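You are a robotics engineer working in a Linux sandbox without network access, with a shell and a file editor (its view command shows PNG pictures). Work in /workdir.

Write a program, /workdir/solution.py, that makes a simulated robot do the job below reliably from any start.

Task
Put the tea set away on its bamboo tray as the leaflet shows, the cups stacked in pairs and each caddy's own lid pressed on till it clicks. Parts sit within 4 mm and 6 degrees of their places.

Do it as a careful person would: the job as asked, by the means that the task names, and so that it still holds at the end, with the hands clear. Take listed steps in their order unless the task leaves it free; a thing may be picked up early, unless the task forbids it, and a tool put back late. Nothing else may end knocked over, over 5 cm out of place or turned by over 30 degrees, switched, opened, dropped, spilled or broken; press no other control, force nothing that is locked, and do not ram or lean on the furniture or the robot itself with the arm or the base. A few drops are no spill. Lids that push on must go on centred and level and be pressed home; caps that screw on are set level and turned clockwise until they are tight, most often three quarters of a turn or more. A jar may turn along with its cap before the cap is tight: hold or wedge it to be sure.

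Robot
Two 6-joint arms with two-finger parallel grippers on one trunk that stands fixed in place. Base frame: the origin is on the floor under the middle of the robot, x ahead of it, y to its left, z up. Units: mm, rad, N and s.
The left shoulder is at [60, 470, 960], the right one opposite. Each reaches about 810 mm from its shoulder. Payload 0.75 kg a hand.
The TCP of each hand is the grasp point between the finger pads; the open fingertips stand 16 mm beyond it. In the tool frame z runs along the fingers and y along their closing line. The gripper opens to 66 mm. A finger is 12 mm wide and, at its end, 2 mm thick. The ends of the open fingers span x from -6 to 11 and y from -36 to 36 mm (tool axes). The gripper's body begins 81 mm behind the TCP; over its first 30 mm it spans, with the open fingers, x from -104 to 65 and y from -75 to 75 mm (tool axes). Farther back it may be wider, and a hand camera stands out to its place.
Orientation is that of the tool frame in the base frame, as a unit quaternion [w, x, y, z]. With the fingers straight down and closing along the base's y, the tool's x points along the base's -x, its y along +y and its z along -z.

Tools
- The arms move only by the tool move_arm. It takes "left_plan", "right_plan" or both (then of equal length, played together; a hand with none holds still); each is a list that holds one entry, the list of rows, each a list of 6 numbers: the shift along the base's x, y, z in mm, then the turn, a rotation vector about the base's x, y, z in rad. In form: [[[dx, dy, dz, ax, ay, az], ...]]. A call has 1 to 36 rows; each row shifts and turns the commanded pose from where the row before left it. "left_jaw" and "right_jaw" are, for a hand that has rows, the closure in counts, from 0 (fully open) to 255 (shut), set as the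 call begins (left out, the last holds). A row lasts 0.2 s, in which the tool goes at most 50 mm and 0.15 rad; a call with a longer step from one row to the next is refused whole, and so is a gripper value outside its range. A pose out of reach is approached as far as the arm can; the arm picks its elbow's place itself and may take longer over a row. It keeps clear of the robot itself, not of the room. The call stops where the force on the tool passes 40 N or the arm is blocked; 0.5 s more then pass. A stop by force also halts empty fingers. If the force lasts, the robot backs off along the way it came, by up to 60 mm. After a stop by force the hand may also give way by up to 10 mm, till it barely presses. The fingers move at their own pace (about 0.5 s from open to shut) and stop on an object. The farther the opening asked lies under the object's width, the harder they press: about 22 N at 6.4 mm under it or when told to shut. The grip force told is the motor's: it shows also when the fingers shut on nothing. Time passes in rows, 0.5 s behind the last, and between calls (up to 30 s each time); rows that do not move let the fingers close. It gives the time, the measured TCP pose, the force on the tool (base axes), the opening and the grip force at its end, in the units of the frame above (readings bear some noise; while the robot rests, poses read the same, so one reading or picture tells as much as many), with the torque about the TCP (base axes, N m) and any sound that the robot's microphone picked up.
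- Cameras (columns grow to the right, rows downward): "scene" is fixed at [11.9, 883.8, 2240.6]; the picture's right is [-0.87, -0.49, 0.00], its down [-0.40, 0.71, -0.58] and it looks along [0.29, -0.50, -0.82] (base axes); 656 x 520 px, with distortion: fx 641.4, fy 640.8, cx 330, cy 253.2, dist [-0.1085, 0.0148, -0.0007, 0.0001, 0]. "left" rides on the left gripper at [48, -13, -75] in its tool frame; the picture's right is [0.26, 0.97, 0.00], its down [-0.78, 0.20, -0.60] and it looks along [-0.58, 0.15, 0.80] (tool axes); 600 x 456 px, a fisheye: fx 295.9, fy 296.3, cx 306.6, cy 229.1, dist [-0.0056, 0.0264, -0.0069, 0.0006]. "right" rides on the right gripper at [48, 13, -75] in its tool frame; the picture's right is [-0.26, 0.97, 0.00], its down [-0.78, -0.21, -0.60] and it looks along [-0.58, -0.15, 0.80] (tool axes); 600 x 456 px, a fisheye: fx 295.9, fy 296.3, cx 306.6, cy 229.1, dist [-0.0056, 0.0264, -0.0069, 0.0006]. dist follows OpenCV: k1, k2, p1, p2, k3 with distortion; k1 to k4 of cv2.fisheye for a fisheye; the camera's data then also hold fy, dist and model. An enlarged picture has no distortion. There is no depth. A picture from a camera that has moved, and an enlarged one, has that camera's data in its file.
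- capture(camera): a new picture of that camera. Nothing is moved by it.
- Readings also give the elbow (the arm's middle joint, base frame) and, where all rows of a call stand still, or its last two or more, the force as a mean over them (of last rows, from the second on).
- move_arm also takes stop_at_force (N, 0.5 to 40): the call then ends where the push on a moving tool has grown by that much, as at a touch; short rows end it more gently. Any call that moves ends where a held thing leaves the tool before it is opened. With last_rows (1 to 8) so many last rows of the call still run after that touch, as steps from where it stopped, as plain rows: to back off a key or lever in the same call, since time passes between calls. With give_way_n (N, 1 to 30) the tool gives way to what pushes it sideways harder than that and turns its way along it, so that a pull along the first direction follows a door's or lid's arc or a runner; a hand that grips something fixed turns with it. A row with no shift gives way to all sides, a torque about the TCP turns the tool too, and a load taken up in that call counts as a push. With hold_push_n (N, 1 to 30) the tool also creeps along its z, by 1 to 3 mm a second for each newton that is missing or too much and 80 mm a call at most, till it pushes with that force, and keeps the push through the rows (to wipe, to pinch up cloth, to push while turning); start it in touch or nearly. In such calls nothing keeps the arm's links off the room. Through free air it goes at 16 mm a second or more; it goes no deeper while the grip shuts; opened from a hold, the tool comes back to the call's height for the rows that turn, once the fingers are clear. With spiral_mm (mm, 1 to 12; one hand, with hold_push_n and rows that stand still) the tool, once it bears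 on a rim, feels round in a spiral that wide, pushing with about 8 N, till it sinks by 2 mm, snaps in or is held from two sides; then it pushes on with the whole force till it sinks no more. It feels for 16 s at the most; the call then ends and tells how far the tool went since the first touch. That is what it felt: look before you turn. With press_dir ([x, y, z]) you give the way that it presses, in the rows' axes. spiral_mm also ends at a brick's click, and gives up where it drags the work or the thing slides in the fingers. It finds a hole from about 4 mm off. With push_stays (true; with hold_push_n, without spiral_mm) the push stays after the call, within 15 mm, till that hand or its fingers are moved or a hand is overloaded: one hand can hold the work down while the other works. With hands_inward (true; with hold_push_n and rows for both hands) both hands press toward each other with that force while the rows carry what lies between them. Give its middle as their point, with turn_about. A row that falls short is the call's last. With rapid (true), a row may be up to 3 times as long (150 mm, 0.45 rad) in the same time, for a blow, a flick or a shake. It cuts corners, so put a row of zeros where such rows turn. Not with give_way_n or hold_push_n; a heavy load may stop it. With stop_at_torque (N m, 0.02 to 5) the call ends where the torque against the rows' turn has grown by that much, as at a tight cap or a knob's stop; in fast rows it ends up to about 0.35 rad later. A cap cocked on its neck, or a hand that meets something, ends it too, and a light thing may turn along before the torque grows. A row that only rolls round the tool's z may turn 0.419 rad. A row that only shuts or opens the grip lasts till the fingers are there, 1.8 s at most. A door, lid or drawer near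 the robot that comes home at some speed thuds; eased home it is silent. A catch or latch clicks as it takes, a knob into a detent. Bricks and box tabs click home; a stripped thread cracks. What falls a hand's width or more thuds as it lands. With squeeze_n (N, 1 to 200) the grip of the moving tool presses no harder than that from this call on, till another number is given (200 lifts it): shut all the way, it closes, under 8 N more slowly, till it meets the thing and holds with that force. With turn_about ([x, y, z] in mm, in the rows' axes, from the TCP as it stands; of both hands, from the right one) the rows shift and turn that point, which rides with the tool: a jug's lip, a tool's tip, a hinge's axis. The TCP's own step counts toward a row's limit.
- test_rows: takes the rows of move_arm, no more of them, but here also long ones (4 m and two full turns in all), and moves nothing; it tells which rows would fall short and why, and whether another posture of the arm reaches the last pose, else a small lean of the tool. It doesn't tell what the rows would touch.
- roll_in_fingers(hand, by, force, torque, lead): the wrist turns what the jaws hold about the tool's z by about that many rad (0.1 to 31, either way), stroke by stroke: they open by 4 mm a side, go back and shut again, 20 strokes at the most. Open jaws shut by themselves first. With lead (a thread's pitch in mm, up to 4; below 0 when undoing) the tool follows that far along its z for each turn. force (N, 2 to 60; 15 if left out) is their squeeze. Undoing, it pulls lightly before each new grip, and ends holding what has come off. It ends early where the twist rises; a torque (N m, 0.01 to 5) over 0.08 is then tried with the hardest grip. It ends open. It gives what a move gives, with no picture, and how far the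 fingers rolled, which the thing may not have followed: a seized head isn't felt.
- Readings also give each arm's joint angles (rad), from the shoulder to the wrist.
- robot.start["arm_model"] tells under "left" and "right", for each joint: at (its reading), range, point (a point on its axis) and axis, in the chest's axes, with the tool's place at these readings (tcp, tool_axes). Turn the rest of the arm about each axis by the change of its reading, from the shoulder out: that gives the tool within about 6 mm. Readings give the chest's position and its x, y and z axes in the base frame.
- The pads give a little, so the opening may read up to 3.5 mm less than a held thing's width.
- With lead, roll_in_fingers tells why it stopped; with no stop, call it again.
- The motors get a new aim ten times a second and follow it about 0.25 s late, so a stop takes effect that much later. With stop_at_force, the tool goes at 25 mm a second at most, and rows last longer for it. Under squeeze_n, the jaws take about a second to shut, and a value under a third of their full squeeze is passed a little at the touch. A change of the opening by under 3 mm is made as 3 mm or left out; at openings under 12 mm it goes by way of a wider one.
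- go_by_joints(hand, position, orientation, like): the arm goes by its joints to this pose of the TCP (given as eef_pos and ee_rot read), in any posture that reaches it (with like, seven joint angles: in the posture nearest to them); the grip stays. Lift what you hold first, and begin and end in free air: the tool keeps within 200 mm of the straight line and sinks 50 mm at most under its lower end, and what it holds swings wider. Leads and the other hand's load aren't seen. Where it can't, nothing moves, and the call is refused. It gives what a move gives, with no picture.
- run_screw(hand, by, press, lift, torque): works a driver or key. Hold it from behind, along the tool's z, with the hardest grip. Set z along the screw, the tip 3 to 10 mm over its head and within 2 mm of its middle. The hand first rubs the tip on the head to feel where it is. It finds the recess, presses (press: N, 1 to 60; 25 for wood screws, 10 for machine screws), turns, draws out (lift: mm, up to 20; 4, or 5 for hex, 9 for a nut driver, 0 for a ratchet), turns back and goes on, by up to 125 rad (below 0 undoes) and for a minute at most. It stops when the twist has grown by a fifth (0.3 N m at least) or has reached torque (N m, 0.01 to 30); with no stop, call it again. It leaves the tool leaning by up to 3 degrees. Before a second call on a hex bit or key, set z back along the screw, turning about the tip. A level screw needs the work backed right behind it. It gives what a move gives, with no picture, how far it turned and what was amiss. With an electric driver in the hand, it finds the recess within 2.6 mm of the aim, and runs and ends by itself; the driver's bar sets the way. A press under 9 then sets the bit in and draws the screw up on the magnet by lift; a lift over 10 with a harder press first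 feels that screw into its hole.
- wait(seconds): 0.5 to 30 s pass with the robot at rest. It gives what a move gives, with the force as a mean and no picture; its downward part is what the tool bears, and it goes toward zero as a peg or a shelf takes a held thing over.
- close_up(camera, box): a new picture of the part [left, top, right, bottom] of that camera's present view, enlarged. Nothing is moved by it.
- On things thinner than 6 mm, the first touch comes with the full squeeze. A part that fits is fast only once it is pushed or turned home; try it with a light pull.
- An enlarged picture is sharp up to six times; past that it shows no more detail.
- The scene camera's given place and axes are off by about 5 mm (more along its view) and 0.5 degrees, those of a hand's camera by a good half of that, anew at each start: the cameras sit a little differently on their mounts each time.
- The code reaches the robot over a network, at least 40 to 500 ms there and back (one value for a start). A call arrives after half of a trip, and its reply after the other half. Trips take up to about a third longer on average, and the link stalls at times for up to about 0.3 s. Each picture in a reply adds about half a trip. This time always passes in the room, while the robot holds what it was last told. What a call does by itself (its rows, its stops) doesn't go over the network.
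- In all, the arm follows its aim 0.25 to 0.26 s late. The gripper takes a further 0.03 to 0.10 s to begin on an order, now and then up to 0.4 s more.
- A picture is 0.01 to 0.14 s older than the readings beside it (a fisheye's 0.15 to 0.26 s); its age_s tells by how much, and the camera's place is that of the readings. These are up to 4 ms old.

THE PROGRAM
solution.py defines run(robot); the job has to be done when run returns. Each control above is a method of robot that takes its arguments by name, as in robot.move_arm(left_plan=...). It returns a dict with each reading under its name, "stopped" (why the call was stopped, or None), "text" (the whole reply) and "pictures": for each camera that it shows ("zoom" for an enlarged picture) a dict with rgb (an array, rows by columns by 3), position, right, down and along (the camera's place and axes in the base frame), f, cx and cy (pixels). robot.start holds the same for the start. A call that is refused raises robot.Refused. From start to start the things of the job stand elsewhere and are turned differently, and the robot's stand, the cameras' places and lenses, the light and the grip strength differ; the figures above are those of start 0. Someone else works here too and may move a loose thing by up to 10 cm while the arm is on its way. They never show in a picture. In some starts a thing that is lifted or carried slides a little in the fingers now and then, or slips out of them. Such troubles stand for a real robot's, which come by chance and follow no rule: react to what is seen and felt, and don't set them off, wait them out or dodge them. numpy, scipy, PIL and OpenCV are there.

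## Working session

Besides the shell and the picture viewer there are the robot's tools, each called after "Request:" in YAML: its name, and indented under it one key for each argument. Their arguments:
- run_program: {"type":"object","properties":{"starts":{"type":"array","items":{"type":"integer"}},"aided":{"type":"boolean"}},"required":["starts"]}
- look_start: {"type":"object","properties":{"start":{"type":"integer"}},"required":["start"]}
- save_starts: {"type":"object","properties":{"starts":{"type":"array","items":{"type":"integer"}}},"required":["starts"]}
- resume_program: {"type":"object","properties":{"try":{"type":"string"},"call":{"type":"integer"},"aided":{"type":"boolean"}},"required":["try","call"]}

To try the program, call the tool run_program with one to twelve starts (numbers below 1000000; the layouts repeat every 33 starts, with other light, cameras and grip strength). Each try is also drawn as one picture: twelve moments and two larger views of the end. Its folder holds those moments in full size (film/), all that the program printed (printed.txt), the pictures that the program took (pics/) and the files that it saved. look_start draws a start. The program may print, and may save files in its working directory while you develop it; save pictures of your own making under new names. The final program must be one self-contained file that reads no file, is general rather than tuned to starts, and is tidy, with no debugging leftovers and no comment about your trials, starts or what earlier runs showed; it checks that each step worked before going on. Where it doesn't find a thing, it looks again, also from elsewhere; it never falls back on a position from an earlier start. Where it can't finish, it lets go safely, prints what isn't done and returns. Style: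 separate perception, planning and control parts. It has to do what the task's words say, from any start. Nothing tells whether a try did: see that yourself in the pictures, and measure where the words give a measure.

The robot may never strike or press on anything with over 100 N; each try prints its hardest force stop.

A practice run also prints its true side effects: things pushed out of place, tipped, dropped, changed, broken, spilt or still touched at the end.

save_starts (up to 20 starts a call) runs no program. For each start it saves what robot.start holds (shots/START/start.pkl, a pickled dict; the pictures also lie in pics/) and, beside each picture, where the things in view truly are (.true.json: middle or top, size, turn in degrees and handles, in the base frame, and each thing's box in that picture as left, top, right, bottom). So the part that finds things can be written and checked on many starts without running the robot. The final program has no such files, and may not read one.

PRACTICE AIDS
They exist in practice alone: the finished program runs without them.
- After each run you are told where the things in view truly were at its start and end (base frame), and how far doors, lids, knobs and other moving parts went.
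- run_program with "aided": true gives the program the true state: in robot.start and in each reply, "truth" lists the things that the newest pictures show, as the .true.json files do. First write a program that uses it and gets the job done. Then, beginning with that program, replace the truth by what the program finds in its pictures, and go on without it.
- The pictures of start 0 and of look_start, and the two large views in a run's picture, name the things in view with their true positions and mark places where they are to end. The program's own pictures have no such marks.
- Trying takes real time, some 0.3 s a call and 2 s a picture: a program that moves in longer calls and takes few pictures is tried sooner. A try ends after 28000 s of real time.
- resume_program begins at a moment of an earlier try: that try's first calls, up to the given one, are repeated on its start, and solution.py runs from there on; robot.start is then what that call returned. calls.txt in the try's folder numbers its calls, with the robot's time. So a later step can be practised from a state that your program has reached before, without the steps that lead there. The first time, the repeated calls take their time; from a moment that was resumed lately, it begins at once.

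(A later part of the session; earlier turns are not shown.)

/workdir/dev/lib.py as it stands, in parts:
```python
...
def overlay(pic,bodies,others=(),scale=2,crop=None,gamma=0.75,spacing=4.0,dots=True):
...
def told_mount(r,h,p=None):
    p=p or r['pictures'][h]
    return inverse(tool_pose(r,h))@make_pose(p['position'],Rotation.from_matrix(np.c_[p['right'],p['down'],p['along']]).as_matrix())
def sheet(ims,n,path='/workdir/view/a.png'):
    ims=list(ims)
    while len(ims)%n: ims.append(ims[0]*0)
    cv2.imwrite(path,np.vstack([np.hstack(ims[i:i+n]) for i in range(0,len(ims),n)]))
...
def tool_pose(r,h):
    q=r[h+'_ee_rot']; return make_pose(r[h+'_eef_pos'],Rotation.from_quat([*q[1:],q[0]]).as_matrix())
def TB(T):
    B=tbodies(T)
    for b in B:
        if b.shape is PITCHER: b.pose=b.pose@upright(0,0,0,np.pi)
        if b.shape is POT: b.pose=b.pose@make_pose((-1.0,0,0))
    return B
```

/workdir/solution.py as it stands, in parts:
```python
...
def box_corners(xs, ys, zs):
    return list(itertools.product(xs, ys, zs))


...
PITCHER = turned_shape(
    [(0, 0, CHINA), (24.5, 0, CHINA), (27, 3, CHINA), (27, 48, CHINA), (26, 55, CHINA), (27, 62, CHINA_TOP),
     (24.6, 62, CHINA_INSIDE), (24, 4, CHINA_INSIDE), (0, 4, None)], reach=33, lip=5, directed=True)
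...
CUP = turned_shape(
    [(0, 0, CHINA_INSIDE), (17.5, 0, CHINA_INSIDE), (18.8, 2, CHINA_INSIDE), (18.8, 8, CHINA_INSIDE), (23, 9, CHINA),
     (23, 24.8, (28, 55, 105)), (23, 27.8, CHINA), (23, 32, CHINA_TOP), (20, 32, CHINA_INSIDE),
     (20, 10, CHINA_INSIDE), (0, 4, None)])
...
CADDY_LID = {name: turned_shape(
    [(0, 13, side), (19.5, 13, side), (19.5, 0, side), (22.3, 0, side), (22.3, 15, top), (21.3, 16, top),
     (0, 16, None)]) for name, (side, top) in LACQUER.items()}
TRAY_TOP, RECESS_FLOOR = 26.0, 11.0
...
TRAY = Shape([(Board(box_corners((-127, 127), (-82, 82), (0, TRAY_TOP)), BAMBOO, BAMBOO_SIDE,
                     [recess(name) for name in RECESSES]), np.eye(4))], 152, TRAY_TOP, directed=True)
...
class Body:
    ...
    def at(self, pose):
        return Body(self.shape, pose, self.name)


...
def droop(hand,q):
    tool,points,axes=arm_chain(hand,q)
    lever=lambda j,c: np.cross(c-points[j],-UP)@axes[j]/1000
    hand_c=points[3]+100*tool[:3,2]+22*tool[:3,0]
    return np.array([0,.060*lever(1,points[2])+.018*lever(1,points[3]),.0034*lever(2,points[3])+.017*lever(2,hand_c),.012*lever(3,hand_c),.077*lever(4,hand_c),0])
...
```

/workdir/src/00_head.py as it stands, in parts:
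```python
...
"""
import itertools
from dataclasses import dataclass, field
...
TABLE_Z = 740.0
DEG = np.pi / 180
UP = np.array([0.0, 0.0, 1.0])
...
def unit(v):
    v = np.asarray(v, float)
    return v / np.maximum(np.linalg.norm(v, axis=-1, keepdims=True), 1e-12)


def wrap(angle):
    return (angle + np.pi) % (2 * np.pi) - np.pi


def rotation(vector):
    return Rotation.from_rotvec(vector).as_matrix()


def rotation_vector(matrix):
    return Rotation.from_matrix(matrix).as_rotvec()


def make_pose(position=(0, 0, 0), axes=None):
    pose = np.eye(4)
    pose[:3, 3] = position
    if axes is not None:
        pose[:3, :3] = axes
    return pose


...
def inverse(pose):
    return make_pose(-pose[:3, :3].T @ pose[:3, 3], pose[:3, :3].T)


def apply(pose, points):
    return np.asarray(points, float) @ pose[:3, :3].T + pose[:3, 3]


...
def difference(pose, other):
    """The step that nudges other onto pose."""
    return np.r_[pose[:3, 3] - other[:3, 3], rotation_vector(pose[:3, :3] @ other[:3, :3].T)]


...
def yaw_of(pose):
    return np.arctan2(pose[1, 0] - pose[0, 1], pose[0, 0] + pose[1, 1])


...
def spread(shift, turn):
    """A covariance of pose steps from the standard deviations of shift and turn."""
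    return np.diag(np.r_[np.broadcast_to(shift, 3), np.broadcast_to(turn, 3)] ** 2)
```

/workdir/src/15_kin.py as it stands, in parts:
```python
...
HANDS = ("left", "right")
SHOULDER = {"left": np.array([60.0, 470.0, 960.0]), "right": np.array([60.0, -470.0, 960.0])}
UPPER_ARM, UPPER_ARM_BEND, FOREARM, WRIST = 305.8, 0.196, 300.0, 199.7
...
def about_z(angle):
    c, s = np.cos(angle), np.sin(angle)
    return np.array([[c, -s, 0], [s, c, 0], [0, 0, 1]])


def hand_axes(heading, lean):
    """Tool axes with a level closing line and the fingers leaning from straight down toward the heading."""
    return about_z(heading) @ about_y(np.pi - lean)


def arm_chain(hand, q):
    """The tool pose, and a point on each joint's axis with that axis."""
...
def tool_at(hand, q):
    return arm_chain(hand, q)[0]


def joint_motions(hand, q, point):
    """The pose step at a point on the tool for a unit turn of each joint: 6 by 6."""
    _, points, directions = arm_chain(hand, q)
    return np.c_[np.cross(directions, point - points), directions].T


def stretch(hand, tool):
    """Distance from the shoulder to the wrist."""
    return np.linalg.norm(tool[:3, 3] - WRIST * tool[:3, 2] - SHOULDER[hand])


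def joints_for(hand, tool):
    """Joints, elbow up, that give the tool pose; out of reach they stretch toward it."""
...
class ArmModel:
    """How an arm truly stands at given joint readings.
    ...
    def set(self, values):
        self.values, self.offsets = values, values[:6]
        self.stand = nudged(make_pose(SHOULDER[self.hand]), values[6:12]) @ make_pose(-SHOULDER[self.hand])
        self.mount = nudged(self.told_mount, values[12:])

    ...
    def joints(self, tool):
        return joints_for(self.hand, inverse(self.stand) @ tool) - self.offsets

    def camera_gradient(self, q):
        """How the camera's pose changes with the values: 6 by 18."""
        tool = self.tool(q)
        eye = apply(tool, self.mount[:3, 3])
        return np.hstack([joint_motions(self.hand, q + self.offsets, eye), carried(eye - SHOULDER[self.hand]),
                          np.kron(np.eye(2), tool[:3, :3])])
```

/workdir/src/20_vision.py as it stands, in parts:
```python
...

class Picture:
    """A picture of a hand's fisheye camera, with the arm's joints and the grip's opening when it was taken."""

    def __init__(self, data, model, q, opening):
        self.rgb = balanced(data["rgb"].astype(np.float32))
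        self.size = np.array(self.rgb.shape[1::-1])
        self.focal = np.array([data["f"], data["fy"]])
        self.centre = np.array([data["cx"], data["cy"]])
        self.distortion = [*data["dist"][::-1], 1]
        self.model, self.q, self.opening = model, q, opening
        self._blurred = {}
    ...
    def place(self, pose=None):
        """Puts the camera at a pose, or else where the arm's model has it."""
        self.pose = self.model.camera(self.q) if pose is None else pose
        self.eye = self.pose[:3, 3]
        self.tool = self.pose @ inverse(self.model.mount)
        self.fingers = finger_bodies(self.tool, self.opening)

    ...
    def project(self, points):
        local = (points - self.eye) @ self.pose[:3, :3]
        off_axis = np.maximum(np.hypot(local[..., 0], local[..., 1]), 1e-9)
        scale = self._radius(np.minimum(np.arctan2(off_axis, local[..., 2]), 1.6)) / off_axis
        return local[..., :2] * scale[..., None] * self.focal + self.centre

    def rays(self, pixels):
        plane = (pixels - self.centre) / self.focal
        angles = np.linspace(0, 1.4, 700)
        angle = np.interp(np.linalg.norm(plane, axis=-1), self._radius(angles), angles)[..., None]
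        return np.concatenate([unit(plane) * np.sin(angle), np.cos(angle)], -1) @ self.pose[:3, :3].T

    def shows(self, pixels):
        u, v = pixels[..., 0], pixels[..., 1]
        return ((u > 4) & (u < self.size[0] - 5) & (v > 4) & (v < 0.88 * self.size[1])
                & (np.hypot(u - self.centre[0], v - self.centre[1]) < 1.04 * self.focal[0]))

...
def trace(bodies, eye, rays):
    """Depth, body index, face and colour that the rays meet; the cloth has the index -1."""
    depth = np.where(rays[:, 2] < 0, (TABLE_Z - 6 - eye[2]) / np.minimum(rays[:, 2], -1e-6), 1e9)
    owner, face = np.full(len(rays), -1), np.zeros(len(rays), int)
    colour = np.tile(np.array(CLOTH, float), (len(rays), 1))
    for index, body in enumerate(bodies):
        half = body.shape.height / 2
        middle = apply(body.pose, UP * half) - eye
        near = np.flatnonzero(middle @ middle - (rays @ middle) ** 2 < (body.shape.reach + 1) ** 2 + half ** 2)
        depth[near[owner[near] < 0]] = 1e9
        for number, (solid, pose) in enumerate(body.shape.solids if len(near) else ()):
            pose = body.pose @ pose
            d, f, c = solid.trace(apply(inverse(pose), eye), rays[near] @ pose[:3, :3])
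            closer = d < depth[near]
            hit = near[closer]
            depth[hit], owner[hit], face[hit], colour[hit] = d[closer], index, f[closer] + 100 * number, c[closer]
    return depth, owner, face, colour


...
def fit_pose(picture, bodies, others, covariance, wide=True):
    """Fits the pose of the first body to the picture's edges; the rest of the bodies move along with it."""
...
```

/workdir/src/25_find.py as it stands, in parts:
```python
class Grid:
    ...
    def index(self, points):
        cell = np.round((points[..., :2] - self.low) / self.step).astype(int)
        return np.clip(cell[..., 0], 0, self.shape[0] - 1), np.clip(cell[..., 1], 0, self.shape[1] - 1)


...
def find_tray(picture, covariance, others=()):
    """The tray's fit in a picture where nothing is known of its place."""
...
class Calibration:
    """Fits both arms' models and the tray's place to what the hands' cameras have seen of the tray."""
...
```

```bash
cd /workdir && python3 - <<'E'
p='/workdir/src/20_vision.py'; s=open(p).read()
s=s.replace('''    depth = np.where(rays[:, 2] < 0, (TABLE_Z - 6 - eye[2]) / np.minimum(rays[:, 2], -1e-6), 1e9)
    owner, face = np.full(len(rays), -1), np.zeros(len(rays), int)
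''','''    depth, owner, face = np.full(len(rays), np.inf), np.full(len(rays), -1), np.zeros(len(rays), int)
''').replace('''        depth[near[owner[near] < 0]] = 1e9
''','')
s=s.replace('''class Picture:
    """A picture of a hand's fisheye camera, with the arm's joints and the grip's opening when it was taken."""
''','''class Picture:
    """A picture of a hand's fisheye camera, with the arm's joints and the grip's opening when it was taken."""
''')
open(p,'w').write(s)
p='/workdir/src/15_kin.py'; s=open(p).read()
s=s.replace('''def stretch(hand, tool):
    """Distance from the shoulder to the wrist."""
    return np.linalg.norm(tool[:3, 3] - WRIST * tool[:3, 2] - SHOULDER[hand])
''','''def droop(hand, q):
    """How far the arm's weight draws each joint from its command."""
    tool, points, directions = arm_chain(hand, q)
    weights = np.array([points[2], points[3], points[3] + 100 * tool[:3, 2] + 22 * tool[:3, 0]])
    levers = np.einsum("jwi,ji->jw", np.cross(weights - points[:, None], -UP), directions)
    return (levers * [[0, 0, 0], [60, 18, 0], [0, 3, 17], [0, 0, 12], [0, 0, 77], [0, 0, 0]]).sum(1) * 1e-6


def within_limits(q):
    """Whether the joints keep clear of their stops, of full stretch and of a straight wrist."""
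    return bool(np.all((q > [-2.0, -1.5, UPPER_ARM_BEND + 0.27, -1.7, 0.25, -2.85]) & (q < [2.0, 1.17, 2.8, 1.7, 2.1, 2.85])))
''')
s=s.replace('''    def camera_gradient(self, q):''','''    def reaches(self, tool):
        q = self.joints(tool)
        return within_limits(q) and q[2] + self.offsets[2] > UPPER_ARM_BEND + 0.15

    def camera_gradient(self, q):''')
open(p,'w').write(s)
E
cat > src/30_plan.py <<'E'
# ---------------------------------------------------------------- planning

def bearing(hand, point):
    """The direction from the shoulder to a point, seen from above."""
    return np.arctan2(*(point[:2] - SHOULDER[hand][:2])[::-1])


def glide(hand, start, end, count):
    """Tool poses along which the wrist goes straight and the hand turns about the vertical within its range."""
    wrists = [pose[:3, 3] - WRIST * pose[:3, 2] for pose in (start, end)]
    headings = [bearing(hand, wrist) + wrap(np.arctan2(-pose[0, 1], pose[1, 1]) - bearing(hand, wrist))
                for pose, wrist in zip((start, end), wrists)]
    first, last = (about_z(-heading) @ pose[:3, :3] for heading, pose in zip(headings, (start, end)))
    tipping = rotation_vector(last @ first.T)
    poses = []
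    for part in (1 - np.cos(np.pi * np.arange(1, count + 1) / count)) / 2:
        axes = about_z(headings[0] + part * (headings[1] - headings[0])) @ rotation(part * tipping) @ first
        poses.append(make_pose(wrists[0] + part * (wrists[1] - wrists[0]) + WRIST * axes[:, 2], axes))
    return poses


def lookouts(hand):
    """Tool poses, high over everything, from which the camera sees this hand's side of the table."""
    side = 1 if hand == "left" else -1
    spots = [(420, 70, 970, 0, 10), (520, 170, 960, 0, 15), (530, 400, 960, 0, 15), (400, 420, 970, 60, 0),
             (400, 330, 970, -70, 0), (280, 400, 970, 0, 0), (290, 130, 970, 0, 0)]
    return [make_pose((x, side * y, z), hand_axes(side * heading * DEG, lean * DEG)) for x, y, z, heading, lean in spots]


def telling_view(calibration, picture, random):
    """The tool pose, well over the table, from which a picture of the tray would add most to the calibration."""
    model, tray, camera = picture.model, calibration.tray, copy.copy(picture)
    marks = apply(tray, box_corners((-120, 0, 120), (-75, 0, 75), (TRAY_TOP,)))
    best = (-np.inf, None)
    for _ in range(700):
        heading = bearing(model.hand, tray[:3, 3]) + random.uniform(-1.9, 1.9)
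        axes = hand_axes(heading, random.uniform(-15, 40) * DEG)
        sight = axes @ unit([random.uniform(-0.5, -0.1), random.uniform(-0.3, 0.3), 1])
        eye = marks[4] - random.uniform(190, 320) * sight
        tool = make_pose(eye - axes @ model.mount[:3, 3], axes)
        if tool[2, 3] < TABLE_Z + 150 or tool[0, 3] > marks[:, 0].max() - 60 or not model.reaches(tool):
            continue
        camera.place(tool @ model.mount)
        hidden = trace(camera.fingers, camera.eye, unit(marks - camera.eye))[1] >= 0
        if (camera.shows(camera.project(marks)) & ~hidden).sum() >= 7:
            gain = np.linalg.slogdet(calibration.doubt(model.hand, model.joints(tool)) + spread(0.2, 0.002))[1]
            best = max(best, (gain, tool), key=lambda pair: pair[0])
    return best[1]
E
cat > src/40_control.py <<'E'
# ----------------------------------------------------------------- control

FRICTION = np.array([3, 14, 5, 4, 3, 4]) * 1e-3     # by how much a moving joint trails its command
PARKED = np.array([1.0, -0.7, 2.2, 0, 1.6, 0])
MOST_ROWS = 36


class Arm:
    """Moves one arm by its readings. Poses are true ones, as far as its model knows."""

    def __init__(self, robot, hand):
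        self.robot, self.hand = robot, hand
        self.read(robot.start)
        data = robot.start["pictures"][hand]
        axes = Rotation.from_matrix(np.c_[data["right"], data["down"], data["along"]]).as_matrix()
        self.model = ArmModel(hand, inverse(tool_at(hand, self.q)) @ make_pose(data["position"], axes))
        self.slack = np.zeros(6)    # how far each joint's command lies beyond it, apart from droop

    def read(self, reply):
        hand, sign = self.hand, -1 if self.hand == "left" else 1
        q = np.array(reply[hand + "_joint angles"])[[0, 1, 3, 4, 5, 6]] * [sign, 1, 1, sign, 1, sign]
        told = make_pose(reply[hand + "_eef_pos"], Rotation.from_quat(np.roll(reply[hand + "_ee_rot"], -1)).as_matrix())
        sureness = 1 / np.repeat([0.1, 0.0007], 3)
        rows = joint_motions(hand, q, told[:3, 3]) * sureness[:, None]
        miss = difference(told, tool_at(hand, q)) * sureness
        self.q = q + np.linalg.solve(rows.T @ rows + np.eye(6) / 0.0006 ** 2, rows.T @ miss)
        self.opening, self.grip_force = reply[hand + "_grip_width"], reply[hand + "_grasp_force"]
        self.reply = reply

    @property
    def tool(self):
        return self.model.tool(self.q)

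    @property
    def command(self):
        return self.q - droop(self.hand, self.q) + self.slack

    def look(self):
        reply = self.robot.capture(camera=self.hand)
        return Picture(reply["pictures"][self.hand], self.model, self.q, self.opening)

    def send(self, commands, jaw=None, **options):
        """Plays joint commands, one a row or more where the step is long. Returns why it stopped early, or None."""
        poses, rows = [tool_at(self.hand, q) for q in [self.command, *commands]], []
        for before, after in zip(poses, poses[1:]):
            step = difference(after, before)
            pieces = int(max(np.linalg.norm(step[:3]) / 48, np.linalg.norm(step[3:]) / 0.145)) + 1
            rows += [(step / pieces).tolist()] * pieces
        if jaw is not None:
            options[self.hand + "_jaw"] = int(np.clip(round(jaw), 0, 255))
        for first in range(0, len(rows), MOST_ROWS):
            self.read(self.robot.move_arm(**{self.hand + "_plan": [rows[first:first + MOST_ROWS]]}, **options))
            if self.reply["stopped"]:
                self.slack = np.zeros(6)
                return self.reply["stopped"]
        self.slack = commands[-1] + droop(self.hand, self.q) - self.q
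        return None

    def follow(self, path, **options):
        """Takes the joints along a path through free air, making up for droop and friction."""
        commands, slack, last = [], self.slack, self.q
        for q in path:
            limit = np.clip(np.sign(q - last) * slack, FRICTION, (2 if len(path) < 3 else 1) * FRICTION)
            slack = np.clip(slack + 6 * (q - last), -limit, limit)
            commands.append(q - droop(self.hand, q) + slack)
            last = q
        return self.send(commands, **options)

    def move(self, tool, pace=35.0, **options):
        """Glides to a pose at no more than pace mm a row."""
        start = self.tool
        turn = np.abs(self.model.joints(tool) - self.q).max()
        count = int(1.6 * max(np.linalg.norm(tool[:3, 3] - start[:3, 3]), 300 * turn * (pace > 15)) / pace) + 1
        return self.follow([self.model.joints(pose) for pose in glide(self.hand, start, tool, count)], **options)

    def park(self):
        q = PARKED * [-1 if self.hand == "left" else 1, 1, 1, 1, 1, 1]
        if np.abs(q - self.q).max() > 0.1:
            self.move(self.model.tool(q), 45)
E
sed -i 's/^import itertools/import copy\nimport itertools/' src/00_head.py
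cat > src/50_task.py <<'E'
class GivenUp(Exception):
    """The job cannot go on."""


class Job:
    def __init__(self, robot):
        self.arms = {hand: Arm(robot, hand) for hand in HANDS}
        self.calibration = Calibration({hand: arm.model for hand, arm in self.arms.items()})
        self.random = np.random.default_rng(0)

    def take(self, hand):
        """The arm of this hand, with the other one out of its way."""
        self.arms[HANDS[hand == "left"]].park()
        return self.arms[hand]

    def sight_tray(self, picture):
        """Adds the picture to the calibration if it shows the tray well."""
        calibration, hand = self.calibration, picture.model.hand
        if hand in [sighting[0] for sighting in calibration.sightings]:
            doubt = 2 * calibration.doubt(hand, picture.q) + spread(2, 0.6 * DEG)
            fit = fit_pose(picture, [Body(TRAY, calibration.tray)], [], doubt)
        else:
            fit = find_tray(picture, spread((10, 10, 25), 4 * DEG))
        if fit.support > 0.72 and fit.count > 200:
            calibration.add(picture, fit)
            picture.place()
            return True
        return False

    def survey(self, hand):
        """Looks over one side of the table and calibrates that arm on the tray."""
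        arm, pictures, sightings = self.take(hand), [], 0
        for tool in lookouts(hand):
            arm.move(tool, 45)
            pictures.append(arm.look())
            sightings += self.sight_tray(pictures[-1])
        if not sightings:
            raise GivenUp("the tray was not found")
        for _ in range(7):
            tool = telling_view(self.calibration, pictures[-1], self.random)
            if tool is not None:
                arm.move(tool, 45)
                pictures.append(arm.look())
                self.sight_tray(pictures[-1])
        return pictures
E
cat > dev/x4.py <<'E'
import pickle,time
def run(robot):
    raw=[]; cap=robot.capture
    class R:
        start=robot.start
        def move_arm(s,**k):
            r=robot.move_arm(**k)
            if r['stopped']: print(r['stopped'])
            return r
        def capture(s,**k):
            r=robot.capture(**k); raw.append(r); return r
    job=Job(R()); P=[]
    for h in HANDS: P+=job.survey(h)
    T={}
    for r in raw:
        for t in r.get('truth',[]): T[t['name'],tuple(t['centre'])]=t
    pickle.dump(dict(pics=[(p.model.hand,p.q,p.opening,r['pictures'][p.model.hand]) for p,r in zip(P,raw)],models={h:(a.model.told_mount,a.model.values) for h,a in job.arms.items()},tray=job.calibration.tray,truth=list(T.values()),sight=job.calibration.sightings),open('survey.pkl','wb'))
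    print(len(job.calibration.sightings),job.calibration.tray[:2,3],yaw_of(job.calibration.tray)/DEG)
E
cat src/*.py dev/x4.py > solution.py; python3 - <<'E'
exec(open('/workdir/dev/lib.py').read())
d=pickle.load(open('shots/0/start.pkl','rb'))
class R: start=d
for h in HANDS:
    a=Arm(R,h); print(a.q, joints_for(h,tool_pose(d,h)), a.model.mount[:3,3])
    for t in lookouts(h): print(a.model.reaches(t),a.model.joints(t))
    t=tool_at(h,PARKED*[-1 if h=='left' else 1,1,1,1,1,1]); print(t[:3,3],t[:3,2])
    pic=Picture(d['pictures'][h],a.model,a.q,66); f=find_tray(pic,spread((10,10,25),4*DEG))
    c=Calibration({'left':a.model,'right':a.model} if 0 else {h:a.model,HANDS[h=='left']:Arm(R,HANDS[h=='left']).model}); c.add(pic,f); print(c.tray[:3,3],a.model.values)
    t0=time.time(); v=telling_view(c,pic,np.random.default_rng(0)); print(v,time.time()-t0)
E
```

```text
[-0.91  0.3   1.36 -0.    1.5  -0.9 ] [-0.91  0.3   1.36 -0.    1.5  -0.91] [ 47.68 -12.24 -74.37]
True [-0.89  0.59  1.02  0.14  1.43 -0.9 ]
True [-0.63  0.55  1.12  0.16  1.26 -0.67]
True [-0.17  0.26  1.58  0.05  1.04 -0.19]
True [-0.15 -0.01  1.88  0.    1.26 -1.19]
True [-0.39  0.07  1.79 -0.    1.28  0.83]
True [-0.31 -0.38  2.26  0.    1.26 -0.31]
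True [-0.98  0.2   1.61  0.    1.33 -0.98]
[ 146.38  335.47 1049.47] [ 0.02 -0.03 -1.  ]
[529.3  -68.52 740.  ] [ 0.   -0.    0.01 -0.05  0.03  0.    0.    0.    1.01 -0.    0.    0.    0.03  0.   -0.34  0.    0.    0.  ]
[[  0.13   0.99  -0.11 527.7 ]
 [  0.77  -0.17  -0.62  94.89]
 [ -0.63   0.    -0.78 934.8 ]
 [  0.     0.     0.     1.  ]] 0.06391644477844238
[ 1.05  0.19  1.3  -0.    1.68  1.04] [ 1.05  0.18  1.3  -0.    1.67  1.04] [ 48.26  13.19 -74.85]
True [ 0.89  0.59  1.02 -0.14  1.43  0.9 ]
True [ 0.63  0.55  1.12 -0.16  1.26  0.67]
True [ 0.17  0.26  1.58 -0.05  1.04  0.19]
True [ 0.15 -0.01  1.88 -0.    1.26  1.19]
True [ 0.39  0.07  1.79  0.    1.28 -0.83]
True [ 0.31 -0.38  2.26 -0.    1.26  0.31]
True [ 0.98  0.2   1.61 -0.    1.33  0.98]
[ 146.38 -335.47 1049.47] [ 0.02  0.03 -1.  ]
[526.6  -26.53 740.  ] [ 0.   -0.01 -0.01  0.08  0.    0.   -0.    0.    0.48  0.    0.    0.    0.01  0.01 -0.16 -0.    0.    0.  ]
[[   0.06   -1.     -0.04  480.12]
 [  -0.79   -0.07    0.61 -119.33]
 [  -0.61    0.     -0.79  904.01]
 [   0.      0.      0.      1.  ]] 0.10426211357116699
```

```bash
cd /workdir && python3 - <<'E'
exec(open('/workdir/dev/lib.py').read())
L=[l for l in pickle.load(open(f'runs/007_start0/log.pkl','rb')) if l[4] is not None]
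np.set_printoptions(precision=2)
for H in HANDS:
    s=-1 if H=='left' else 1; D=[];M=[]
    for t,h,q,r,p in L:
        if h!=H: continue
        qj=np.array(r[h+'_joint angles'])[[0,1,3,4,5,6]]*[s,1,1,s,1,s]
        d=difference(tool_pose(r,h),tool_at(h,qj)); R=tool_pose(r,h)[:3,:3]
        D.append(np.r_[d[:3]@R,d[3:]@R*1000]); m=told_mount(r,h,p); M.append(np.r_[m[:3,3],rotation_vector(m[:3,:3])*1000])
    print(np.mean(D,0),np.std(D,0)); print(np.mean(M,0),np.std(M,0))
E
```

```text
[-0.12 -0.02  0.05  0.08 -0.99 -1.  ] [0.19 0.32 0.2  1.09 0.92 1.03]
[  48.11  -12.23  -74.43 -544.98 -418.69 1265.82] [0.36 0.19 0.2  1.04 1.39 0.76]
[-0.15  0.   -0.02 -0.25 -0.91  0.6 ] [0.27 0.3  0.26 0.76 1.09 1.05]
[  48.05   12.95  -74.7  -448.86 -584.26 1759.  ] [0.17 0.17 0.19 1.   1.12 1.05]
```

```bash
cd /workdir && python3 - <<'E'
p='/workdir/src/40_control.py'; s=open(p).read()
s=s.replace('''        reply = self.robot.capture(camera=self.hand)
''','''        reply = self.robot.capture(camera=self.hand)
        if self.hand + "_eef_pos" in reply:
            self.read(reply)
''')
open(p,'w').write(s)
E
sed -i "s/sight=job.calibration.sightings/sight=job.calibration.sightings,raw=[{k:v for k,v in r.items() if k not in('pictures','truth')} for r in raw]/" dev/x4.py; cat src/*.py dev/x4.py > solution.py
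```

```text
(no output)
```

Request:
run_program:
  starts: [26,13]
  aided: true

```text
start 26: the program ran to its end; ended at 149 s after 58 calls; force stops 0; side effects: none; picture: runs/010_start26/film.png
truly, at the start (base frame, mm): bamboo tea tray middle [541.0, -6.0, 753.0], turned -87.0 degrees; small clay pot middle [784.0, 302.0, 765.0], turned -169.0 degrees; steel infuser middle [536.0, 273.0, 759.0], turned -64.0 degrees; clay pot lid middle [624.0, 197.0, 753.0], turned -27.0 degrees; small pitcher middle [376.0, 360.0, 771.0], turned -30.0 degrees; tasting cup middle [383.0, 222.0, 756.0], turned 154.0 degrees; tasting cup middle [370.0, 139.0, 756.0], turned 97.0 degrees; tasting cup middle [368.0, 56.0, 756.0], turned 41.0 degrees; tasting cup middle [373.0, -196.0, 756.0], turned -45.0 degrees; green caddy middle [465.0, -262.0, 771.0], turned 26.0 degrees; red caddy middle [618.0, -259.0, 771.0], turned 13.0 degrees; green caddy lid middle [376.0, -114.0, 748.0], turned 77.0 degrees; red caddy lid middle [545.0, -214.0, 748.0], turned 144.0 degrees
truly, at the end (base frame, mm): bamboo tea tray middle [541.0, -6.0, 753.0], turned -87.0 degrees; small clay pot middle [784.0, 302.0, 765.0], turned -169.0 degrees; steel infuser middle [536.0, 273.0, 759.0], turned -64.0 degrees; clay pot lid middle [624.0, 197.0, 753.0], turned -27.0 degrees; small pitcher middle [376.0, 360.0, 771.0], turned -30.0 degrees; tasting cup middle [383.0, 222.0, 756.0], turned 154.0 degrees; tasting cup middle [370.0, 139.0, 756.0], turned 97.0 degrees; tasting cup middle [368.0, 56.0, 756.0], turned 41.0 degrees; tasting cup middle [373.0, -196.0, 756.0], turned -45.0 degrees; green caddy middle [465.0, -262.0, 771.0], turned 26.0 degrees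; red caddy middle [618.0, -259.0, 771.0], turned 13.0 degrees; green caddy lid middle [376.0, -114.0, 748.0], turned 77.0 degrees; red caddy lid middle [545.0, -214.0, 748.0], turned 144.0 degrees; leaflet middle [832.0, -30.0, 873.0], turned -95.0 degrees; battery candle middle [438.0, 465.0, 775.0], turned -90.0 degrees
21 [539.07887667 -10.29468163] -86.96971182330525

start 13: the program ran to its end; ended at 154 s after 58 calls; force stops 0; side effects: none; picture: runs/010_start13/film.png
truly, at the start (base frame, mm): bamboo tea tray middle [578.0, 63.0, 753.0], turned 96.0 degrees; small clay pot middle [711.0, 356.0, 765.0], turned 76.0 degrees; steel infuser middle [417.0, 69.0, 759.0], turned -63.0 degrees; clay pot lid middle [313.0, 144.0, 753.0], turned -132.0 degrees; small pitcher middle [438.0, 266.0, 771.0], turned 115.0 degrees; tasting cup middle [593.0, 265.0, 756.0], turned -97.0 degrees; tasting cup middle [396.0, -36.0, 756.0], turned 54.0 degrees; tasting cup middle [401.0, 354.0, 756.0], turned -65.0 degrees; tasting cup middle [295.0, -138.0, 756.0], turned -155.0 degrees; green caddy middle [636.0, -165.0, 771.0], turned -1.0 degrees; red caddy middle [464.0, -127.0, 771.0], turned 91.0 degrees; green caddy lid middle [384.0, -164.0, 748.0], turned 85.0 degrees; red caddy lid middle [546.0, -171.0, 748.0], turned -45.0 degrees; battery candle middle [438.0, 465.0, 775.0], turned -90.0 degrees; candle cup middle [423.0, 535.0, 757.0], turned -90.0 degrees
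truly, at the end (base frame, mm): bamboo tea tray middle [578.0, 63.0, 753.0], turned 96.0 degrees; small clay pot middle [711.0, 356.0, 765.0], turned 76.0 degrees; steel infuser middle [417.0, 69.0, 759.0], turned -63.0 degrees; clay pot lid middle [313.0, 144.0, 753.0], turned -132.0 degrees; small pitcher middle [438.0, 266.0, 771.0], turned 115.0 degrees; tasting cup middle [593.0, 265.0, 756.0], turned -97.0 degrees; tasting cup middle [396.0, -36.0, 756.0], turned 54.0 degrees; tasting cup middle [401.0, 354.0, 756.0], turned -65.0 degrees; green caddy middle [636.0, -165.0, 771.0], turned -1.0 degrees; red caddy middle [464.0, -127.0, 771.0], turned 91.0 degrees; green caddy lid middle [384.0, -164.0, 748.0], turned 85.0 degrees; red caddy lid middle [546.0, -171.0, 748.0], turned -45.0 degrees; leaflet middle [829.0, 39.0, 873.0], turned -89.0 degrees; battery candle middle [438.0, 465.0, 775.0], turned -90.0 degrees; gourd finial middle [358.0, 575.0, 759.0], turned -90.0 degrees
21 [587.00529379  59.76151424] 95.39439343008354
```

```bash
cd /workdir && cat >> dev/lib.py <<'E'
def load_survey(f):
    S=pickle.load(open(f,'rb')); M={}
    for h,(m,v) in S['models'].items(): M[h]=ArmModel(h,m); M[h].set(v)
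    P=[Picture(d,M[h],q,o) for h,q,o,d in S['pics']]
    B=TB(S['truth']); G=S['tray']@inverse([b for b in B if b.shape is TRAY][0].pose)
    S['gauge']=G
    return S,M,P,[b.at(G@b.pose) for b in B]
E
cat > dev/t11.py <<'E'
exec(open('/workdir/dev/lib.py').read())
for f in sys.argv[1:]:
    S,M,P,B=load_survey(f)
    print(list(S['raw'][0].keys())[:8], M['left'].values, M['right'].values)
    for p in P:
        o=[]
        for b in B:
            if b.shape in (CUP,TRAY,*CADDY_LID.values(),PITCHER):
                ft=fit_pose(p,[b],[x for x in B if x is not b],spread((3,3,.01),(1e-4,1e-4,.01)))
                if ft.support>.6 and ft.count>30: o.append(b.name[:4]+'%4.1f,%4.1f'%tuple(difference(ft.pose,b.pose)[:2]))
        print(p.model.hand[0],' '.join(o))
    sheet([cv2.resize(overlay(p,B,scale=2),None,fx=.4,fy=.4,interpolation=cv2.INTER_AREA) for p in P[:16]],4)
E
python3 dev/t11.py runs/010_start26/survey.pkl
```

```text
['stopped', 'text', 'taken'] [ 0.01 -0.01  0.01 -0.03 -0.01  0.07  0.3  -1.78  1.9   0.    0.    0.    2.11 -1.24  0.96 -0.    0.    0.  ] [ 0.01  0.   -0.   -0.07  0.03 -0.01 -0.3   1.78 -0.9   0.   -0.    0.    2.47 -3.07 -1.98  0.   -0.    0.  ]
l bamb-0.2, 0.4 tast 1.0, 2.2 tast 0.9, 1.5 tast 1.1, 1.5 red -0.7, 1.8
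l bamb-0.2,-0.5
l 
l smal 1.8, 1.8
l bamb 0.0,-0.2 smal 2.2, 1.9 tast 1.4, 1.0 tast 1.5, 1.2
l smal 3.4, 1.9 tast 1.0, 1.6 tast 1.0, 1.1 tast 1.2, 0.8
l bamb 0.3,-0.2 tast 1.6, 1.4 tast 1.7, 1.1 tast 1.3, 1.1 tast-0.2, 1.0 gree 0.4, 0.9
l bamb-0.0, 0.6 tast 1.0, 1.0 gree 0.3, 0.5 red -0.1, 1.5
l bamb 0.4, 0.1 tast 1.6, 1.5 red -0.2, 0.5
l bamb 0.0, 0.2 tast 1.3, 2.1 tast 1.3, 1.7 tast 1.3, 1.3 red -1.3, 0.3
l bamb-0.2,-0.1 tast 1.0, 0.5 tast 1.1, 0.7 red -1.4, 0.7
l bamb 0.1,-0.1 tast 1.3, 1.2 gree-0.4, 0.5 red -0.4, 1.6
l bamb 0.2,-0.2 tast 1.1, 0.5 tast 1.2, 0.7 red -0.7,-0.2
l bamb 0.0,-0.2 tast-0.5, 0.7 red -0.4, 0.7
r bamb-0.3, 0.1 tast-1.2, 1.6 red -1.0, 1.0
r bamb-0.2,-0.8 red -0.8,-0.5
r bamb 0.4, 1.5 red -1.9, 2.3
r 
r bamb 0.2,-0.6 tast-0.7, 2.0 red -0.3,-0.1
r gree-0.0, 2.1
r bamb 0.2,-0.1 tast-0.9, 1.4 gree 0.7, 1.3 red -1.2, 0.7
r bamb-0.2,-0.2 tast 1.1,-0.3
r bamb-0.3,-0.2 tast-1.0, 1.2 gree 0.0, 0.9 red -0.9, 0.6
r bamb-0.4, 0.1 gree-0.7, 0.9
r bamb 0.5, 0.4
r bamb 0.9, 0.4 red -0.2,-0.1
r bamb-0.1, 0.3 tast-0.9, 1.7 gree 0.1, 1.0 red -0.2, 1.2
r bamb 0.8, 1.2 tast 1.7, 2.2 gree 2.5, 0.8 red  0.5, 1.5
```

View /workdir/view/a.png

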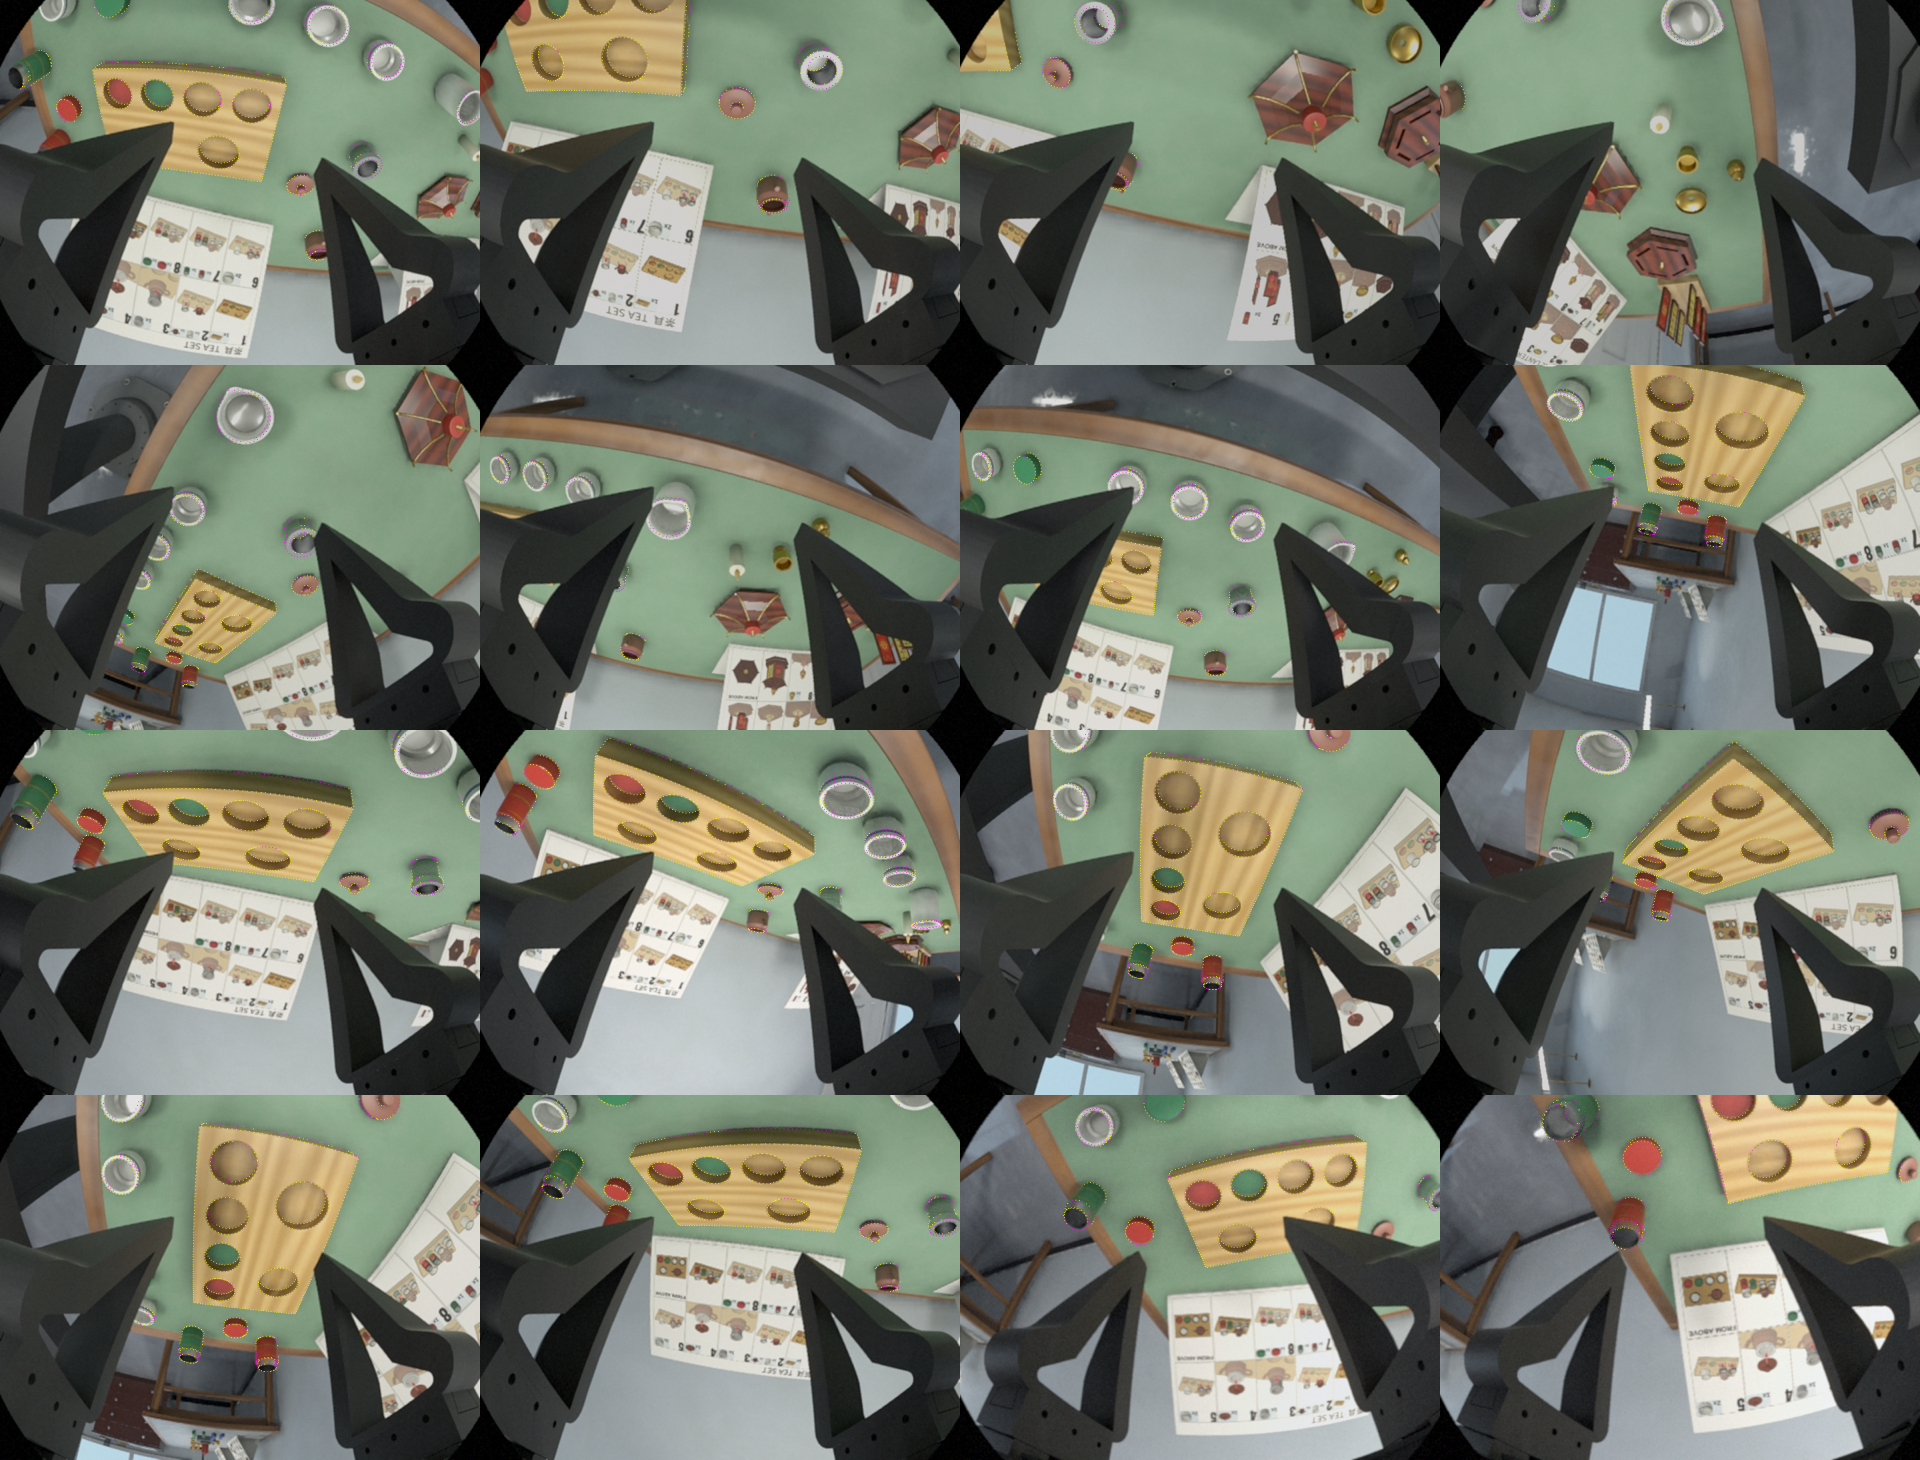

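```bash
cd /workdir && python3 - <<'E'
p='/workdir/src/40_control.py'; s=open(p).read()
a=s.index('class Arm:'); b=s.index('    def send(self')
s=s[:a]+'''def told_tool(reply, hand):
    return make_pose(reply[hand + "_eef_pos"], Rotation.from_quat(np.roll(reply[hand + "_ee_rot"], -1)).as_matrix())


def told_camera(data):
    return make_pose(data["position"], rotation(rotation_vector(np.c_[data["right"], data["down"], data["along"]])))


class Arm:
    """Moves one arm by its readings. Poses are true ones, as far as its model knows."""

    def __init__(self, robot, hand):
        self.robot, self.hand = robot, hand
        self.model = ArmModel(hand, inverse(told_tool(robot.start, hand)) @ told_camera(robot.start["pictures"][hand]))
        self.read(robot.start)
        self.command = self.q - droop(hand, self.q)

    def read(self, reply):
        self.reply, self.q = reply, joints_for(self.hand, told_tool(reply, self.hand))
        self.opening = reply[self.hand + "_grip_width"]

    @property
    def tool(self):
        return self.model.tool(self.q)

    @property
    def slack(self):
        """How far each joint's command lies beyond it, apart from droop."""
        return self.command + droop(self.hand, self.q) - self.q

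    def look(self):
        data = self.robot.capture(camera=self.hand)["pictures"][self.hand]
        self.q = joints_for(self.hand, told_camera(data) @ inverse(self.model.told_mount))
        return Picture(data, self.model, self.q, self.opening)

'''+s[b:]
s=s.replace('''                self.slack = np.zeros(6)
''','''                self.command = self.q - droop(self.hand, self.q)
''').replace('''        self.slack = commands[-1] + droop(self.hand, self.q) - self.q
''','''        self.command = commands[-1]
''')
open(p,'w').write(s)
E
cat src/*.py dev/x4.py > solution.py
```

```text
(no output)
```

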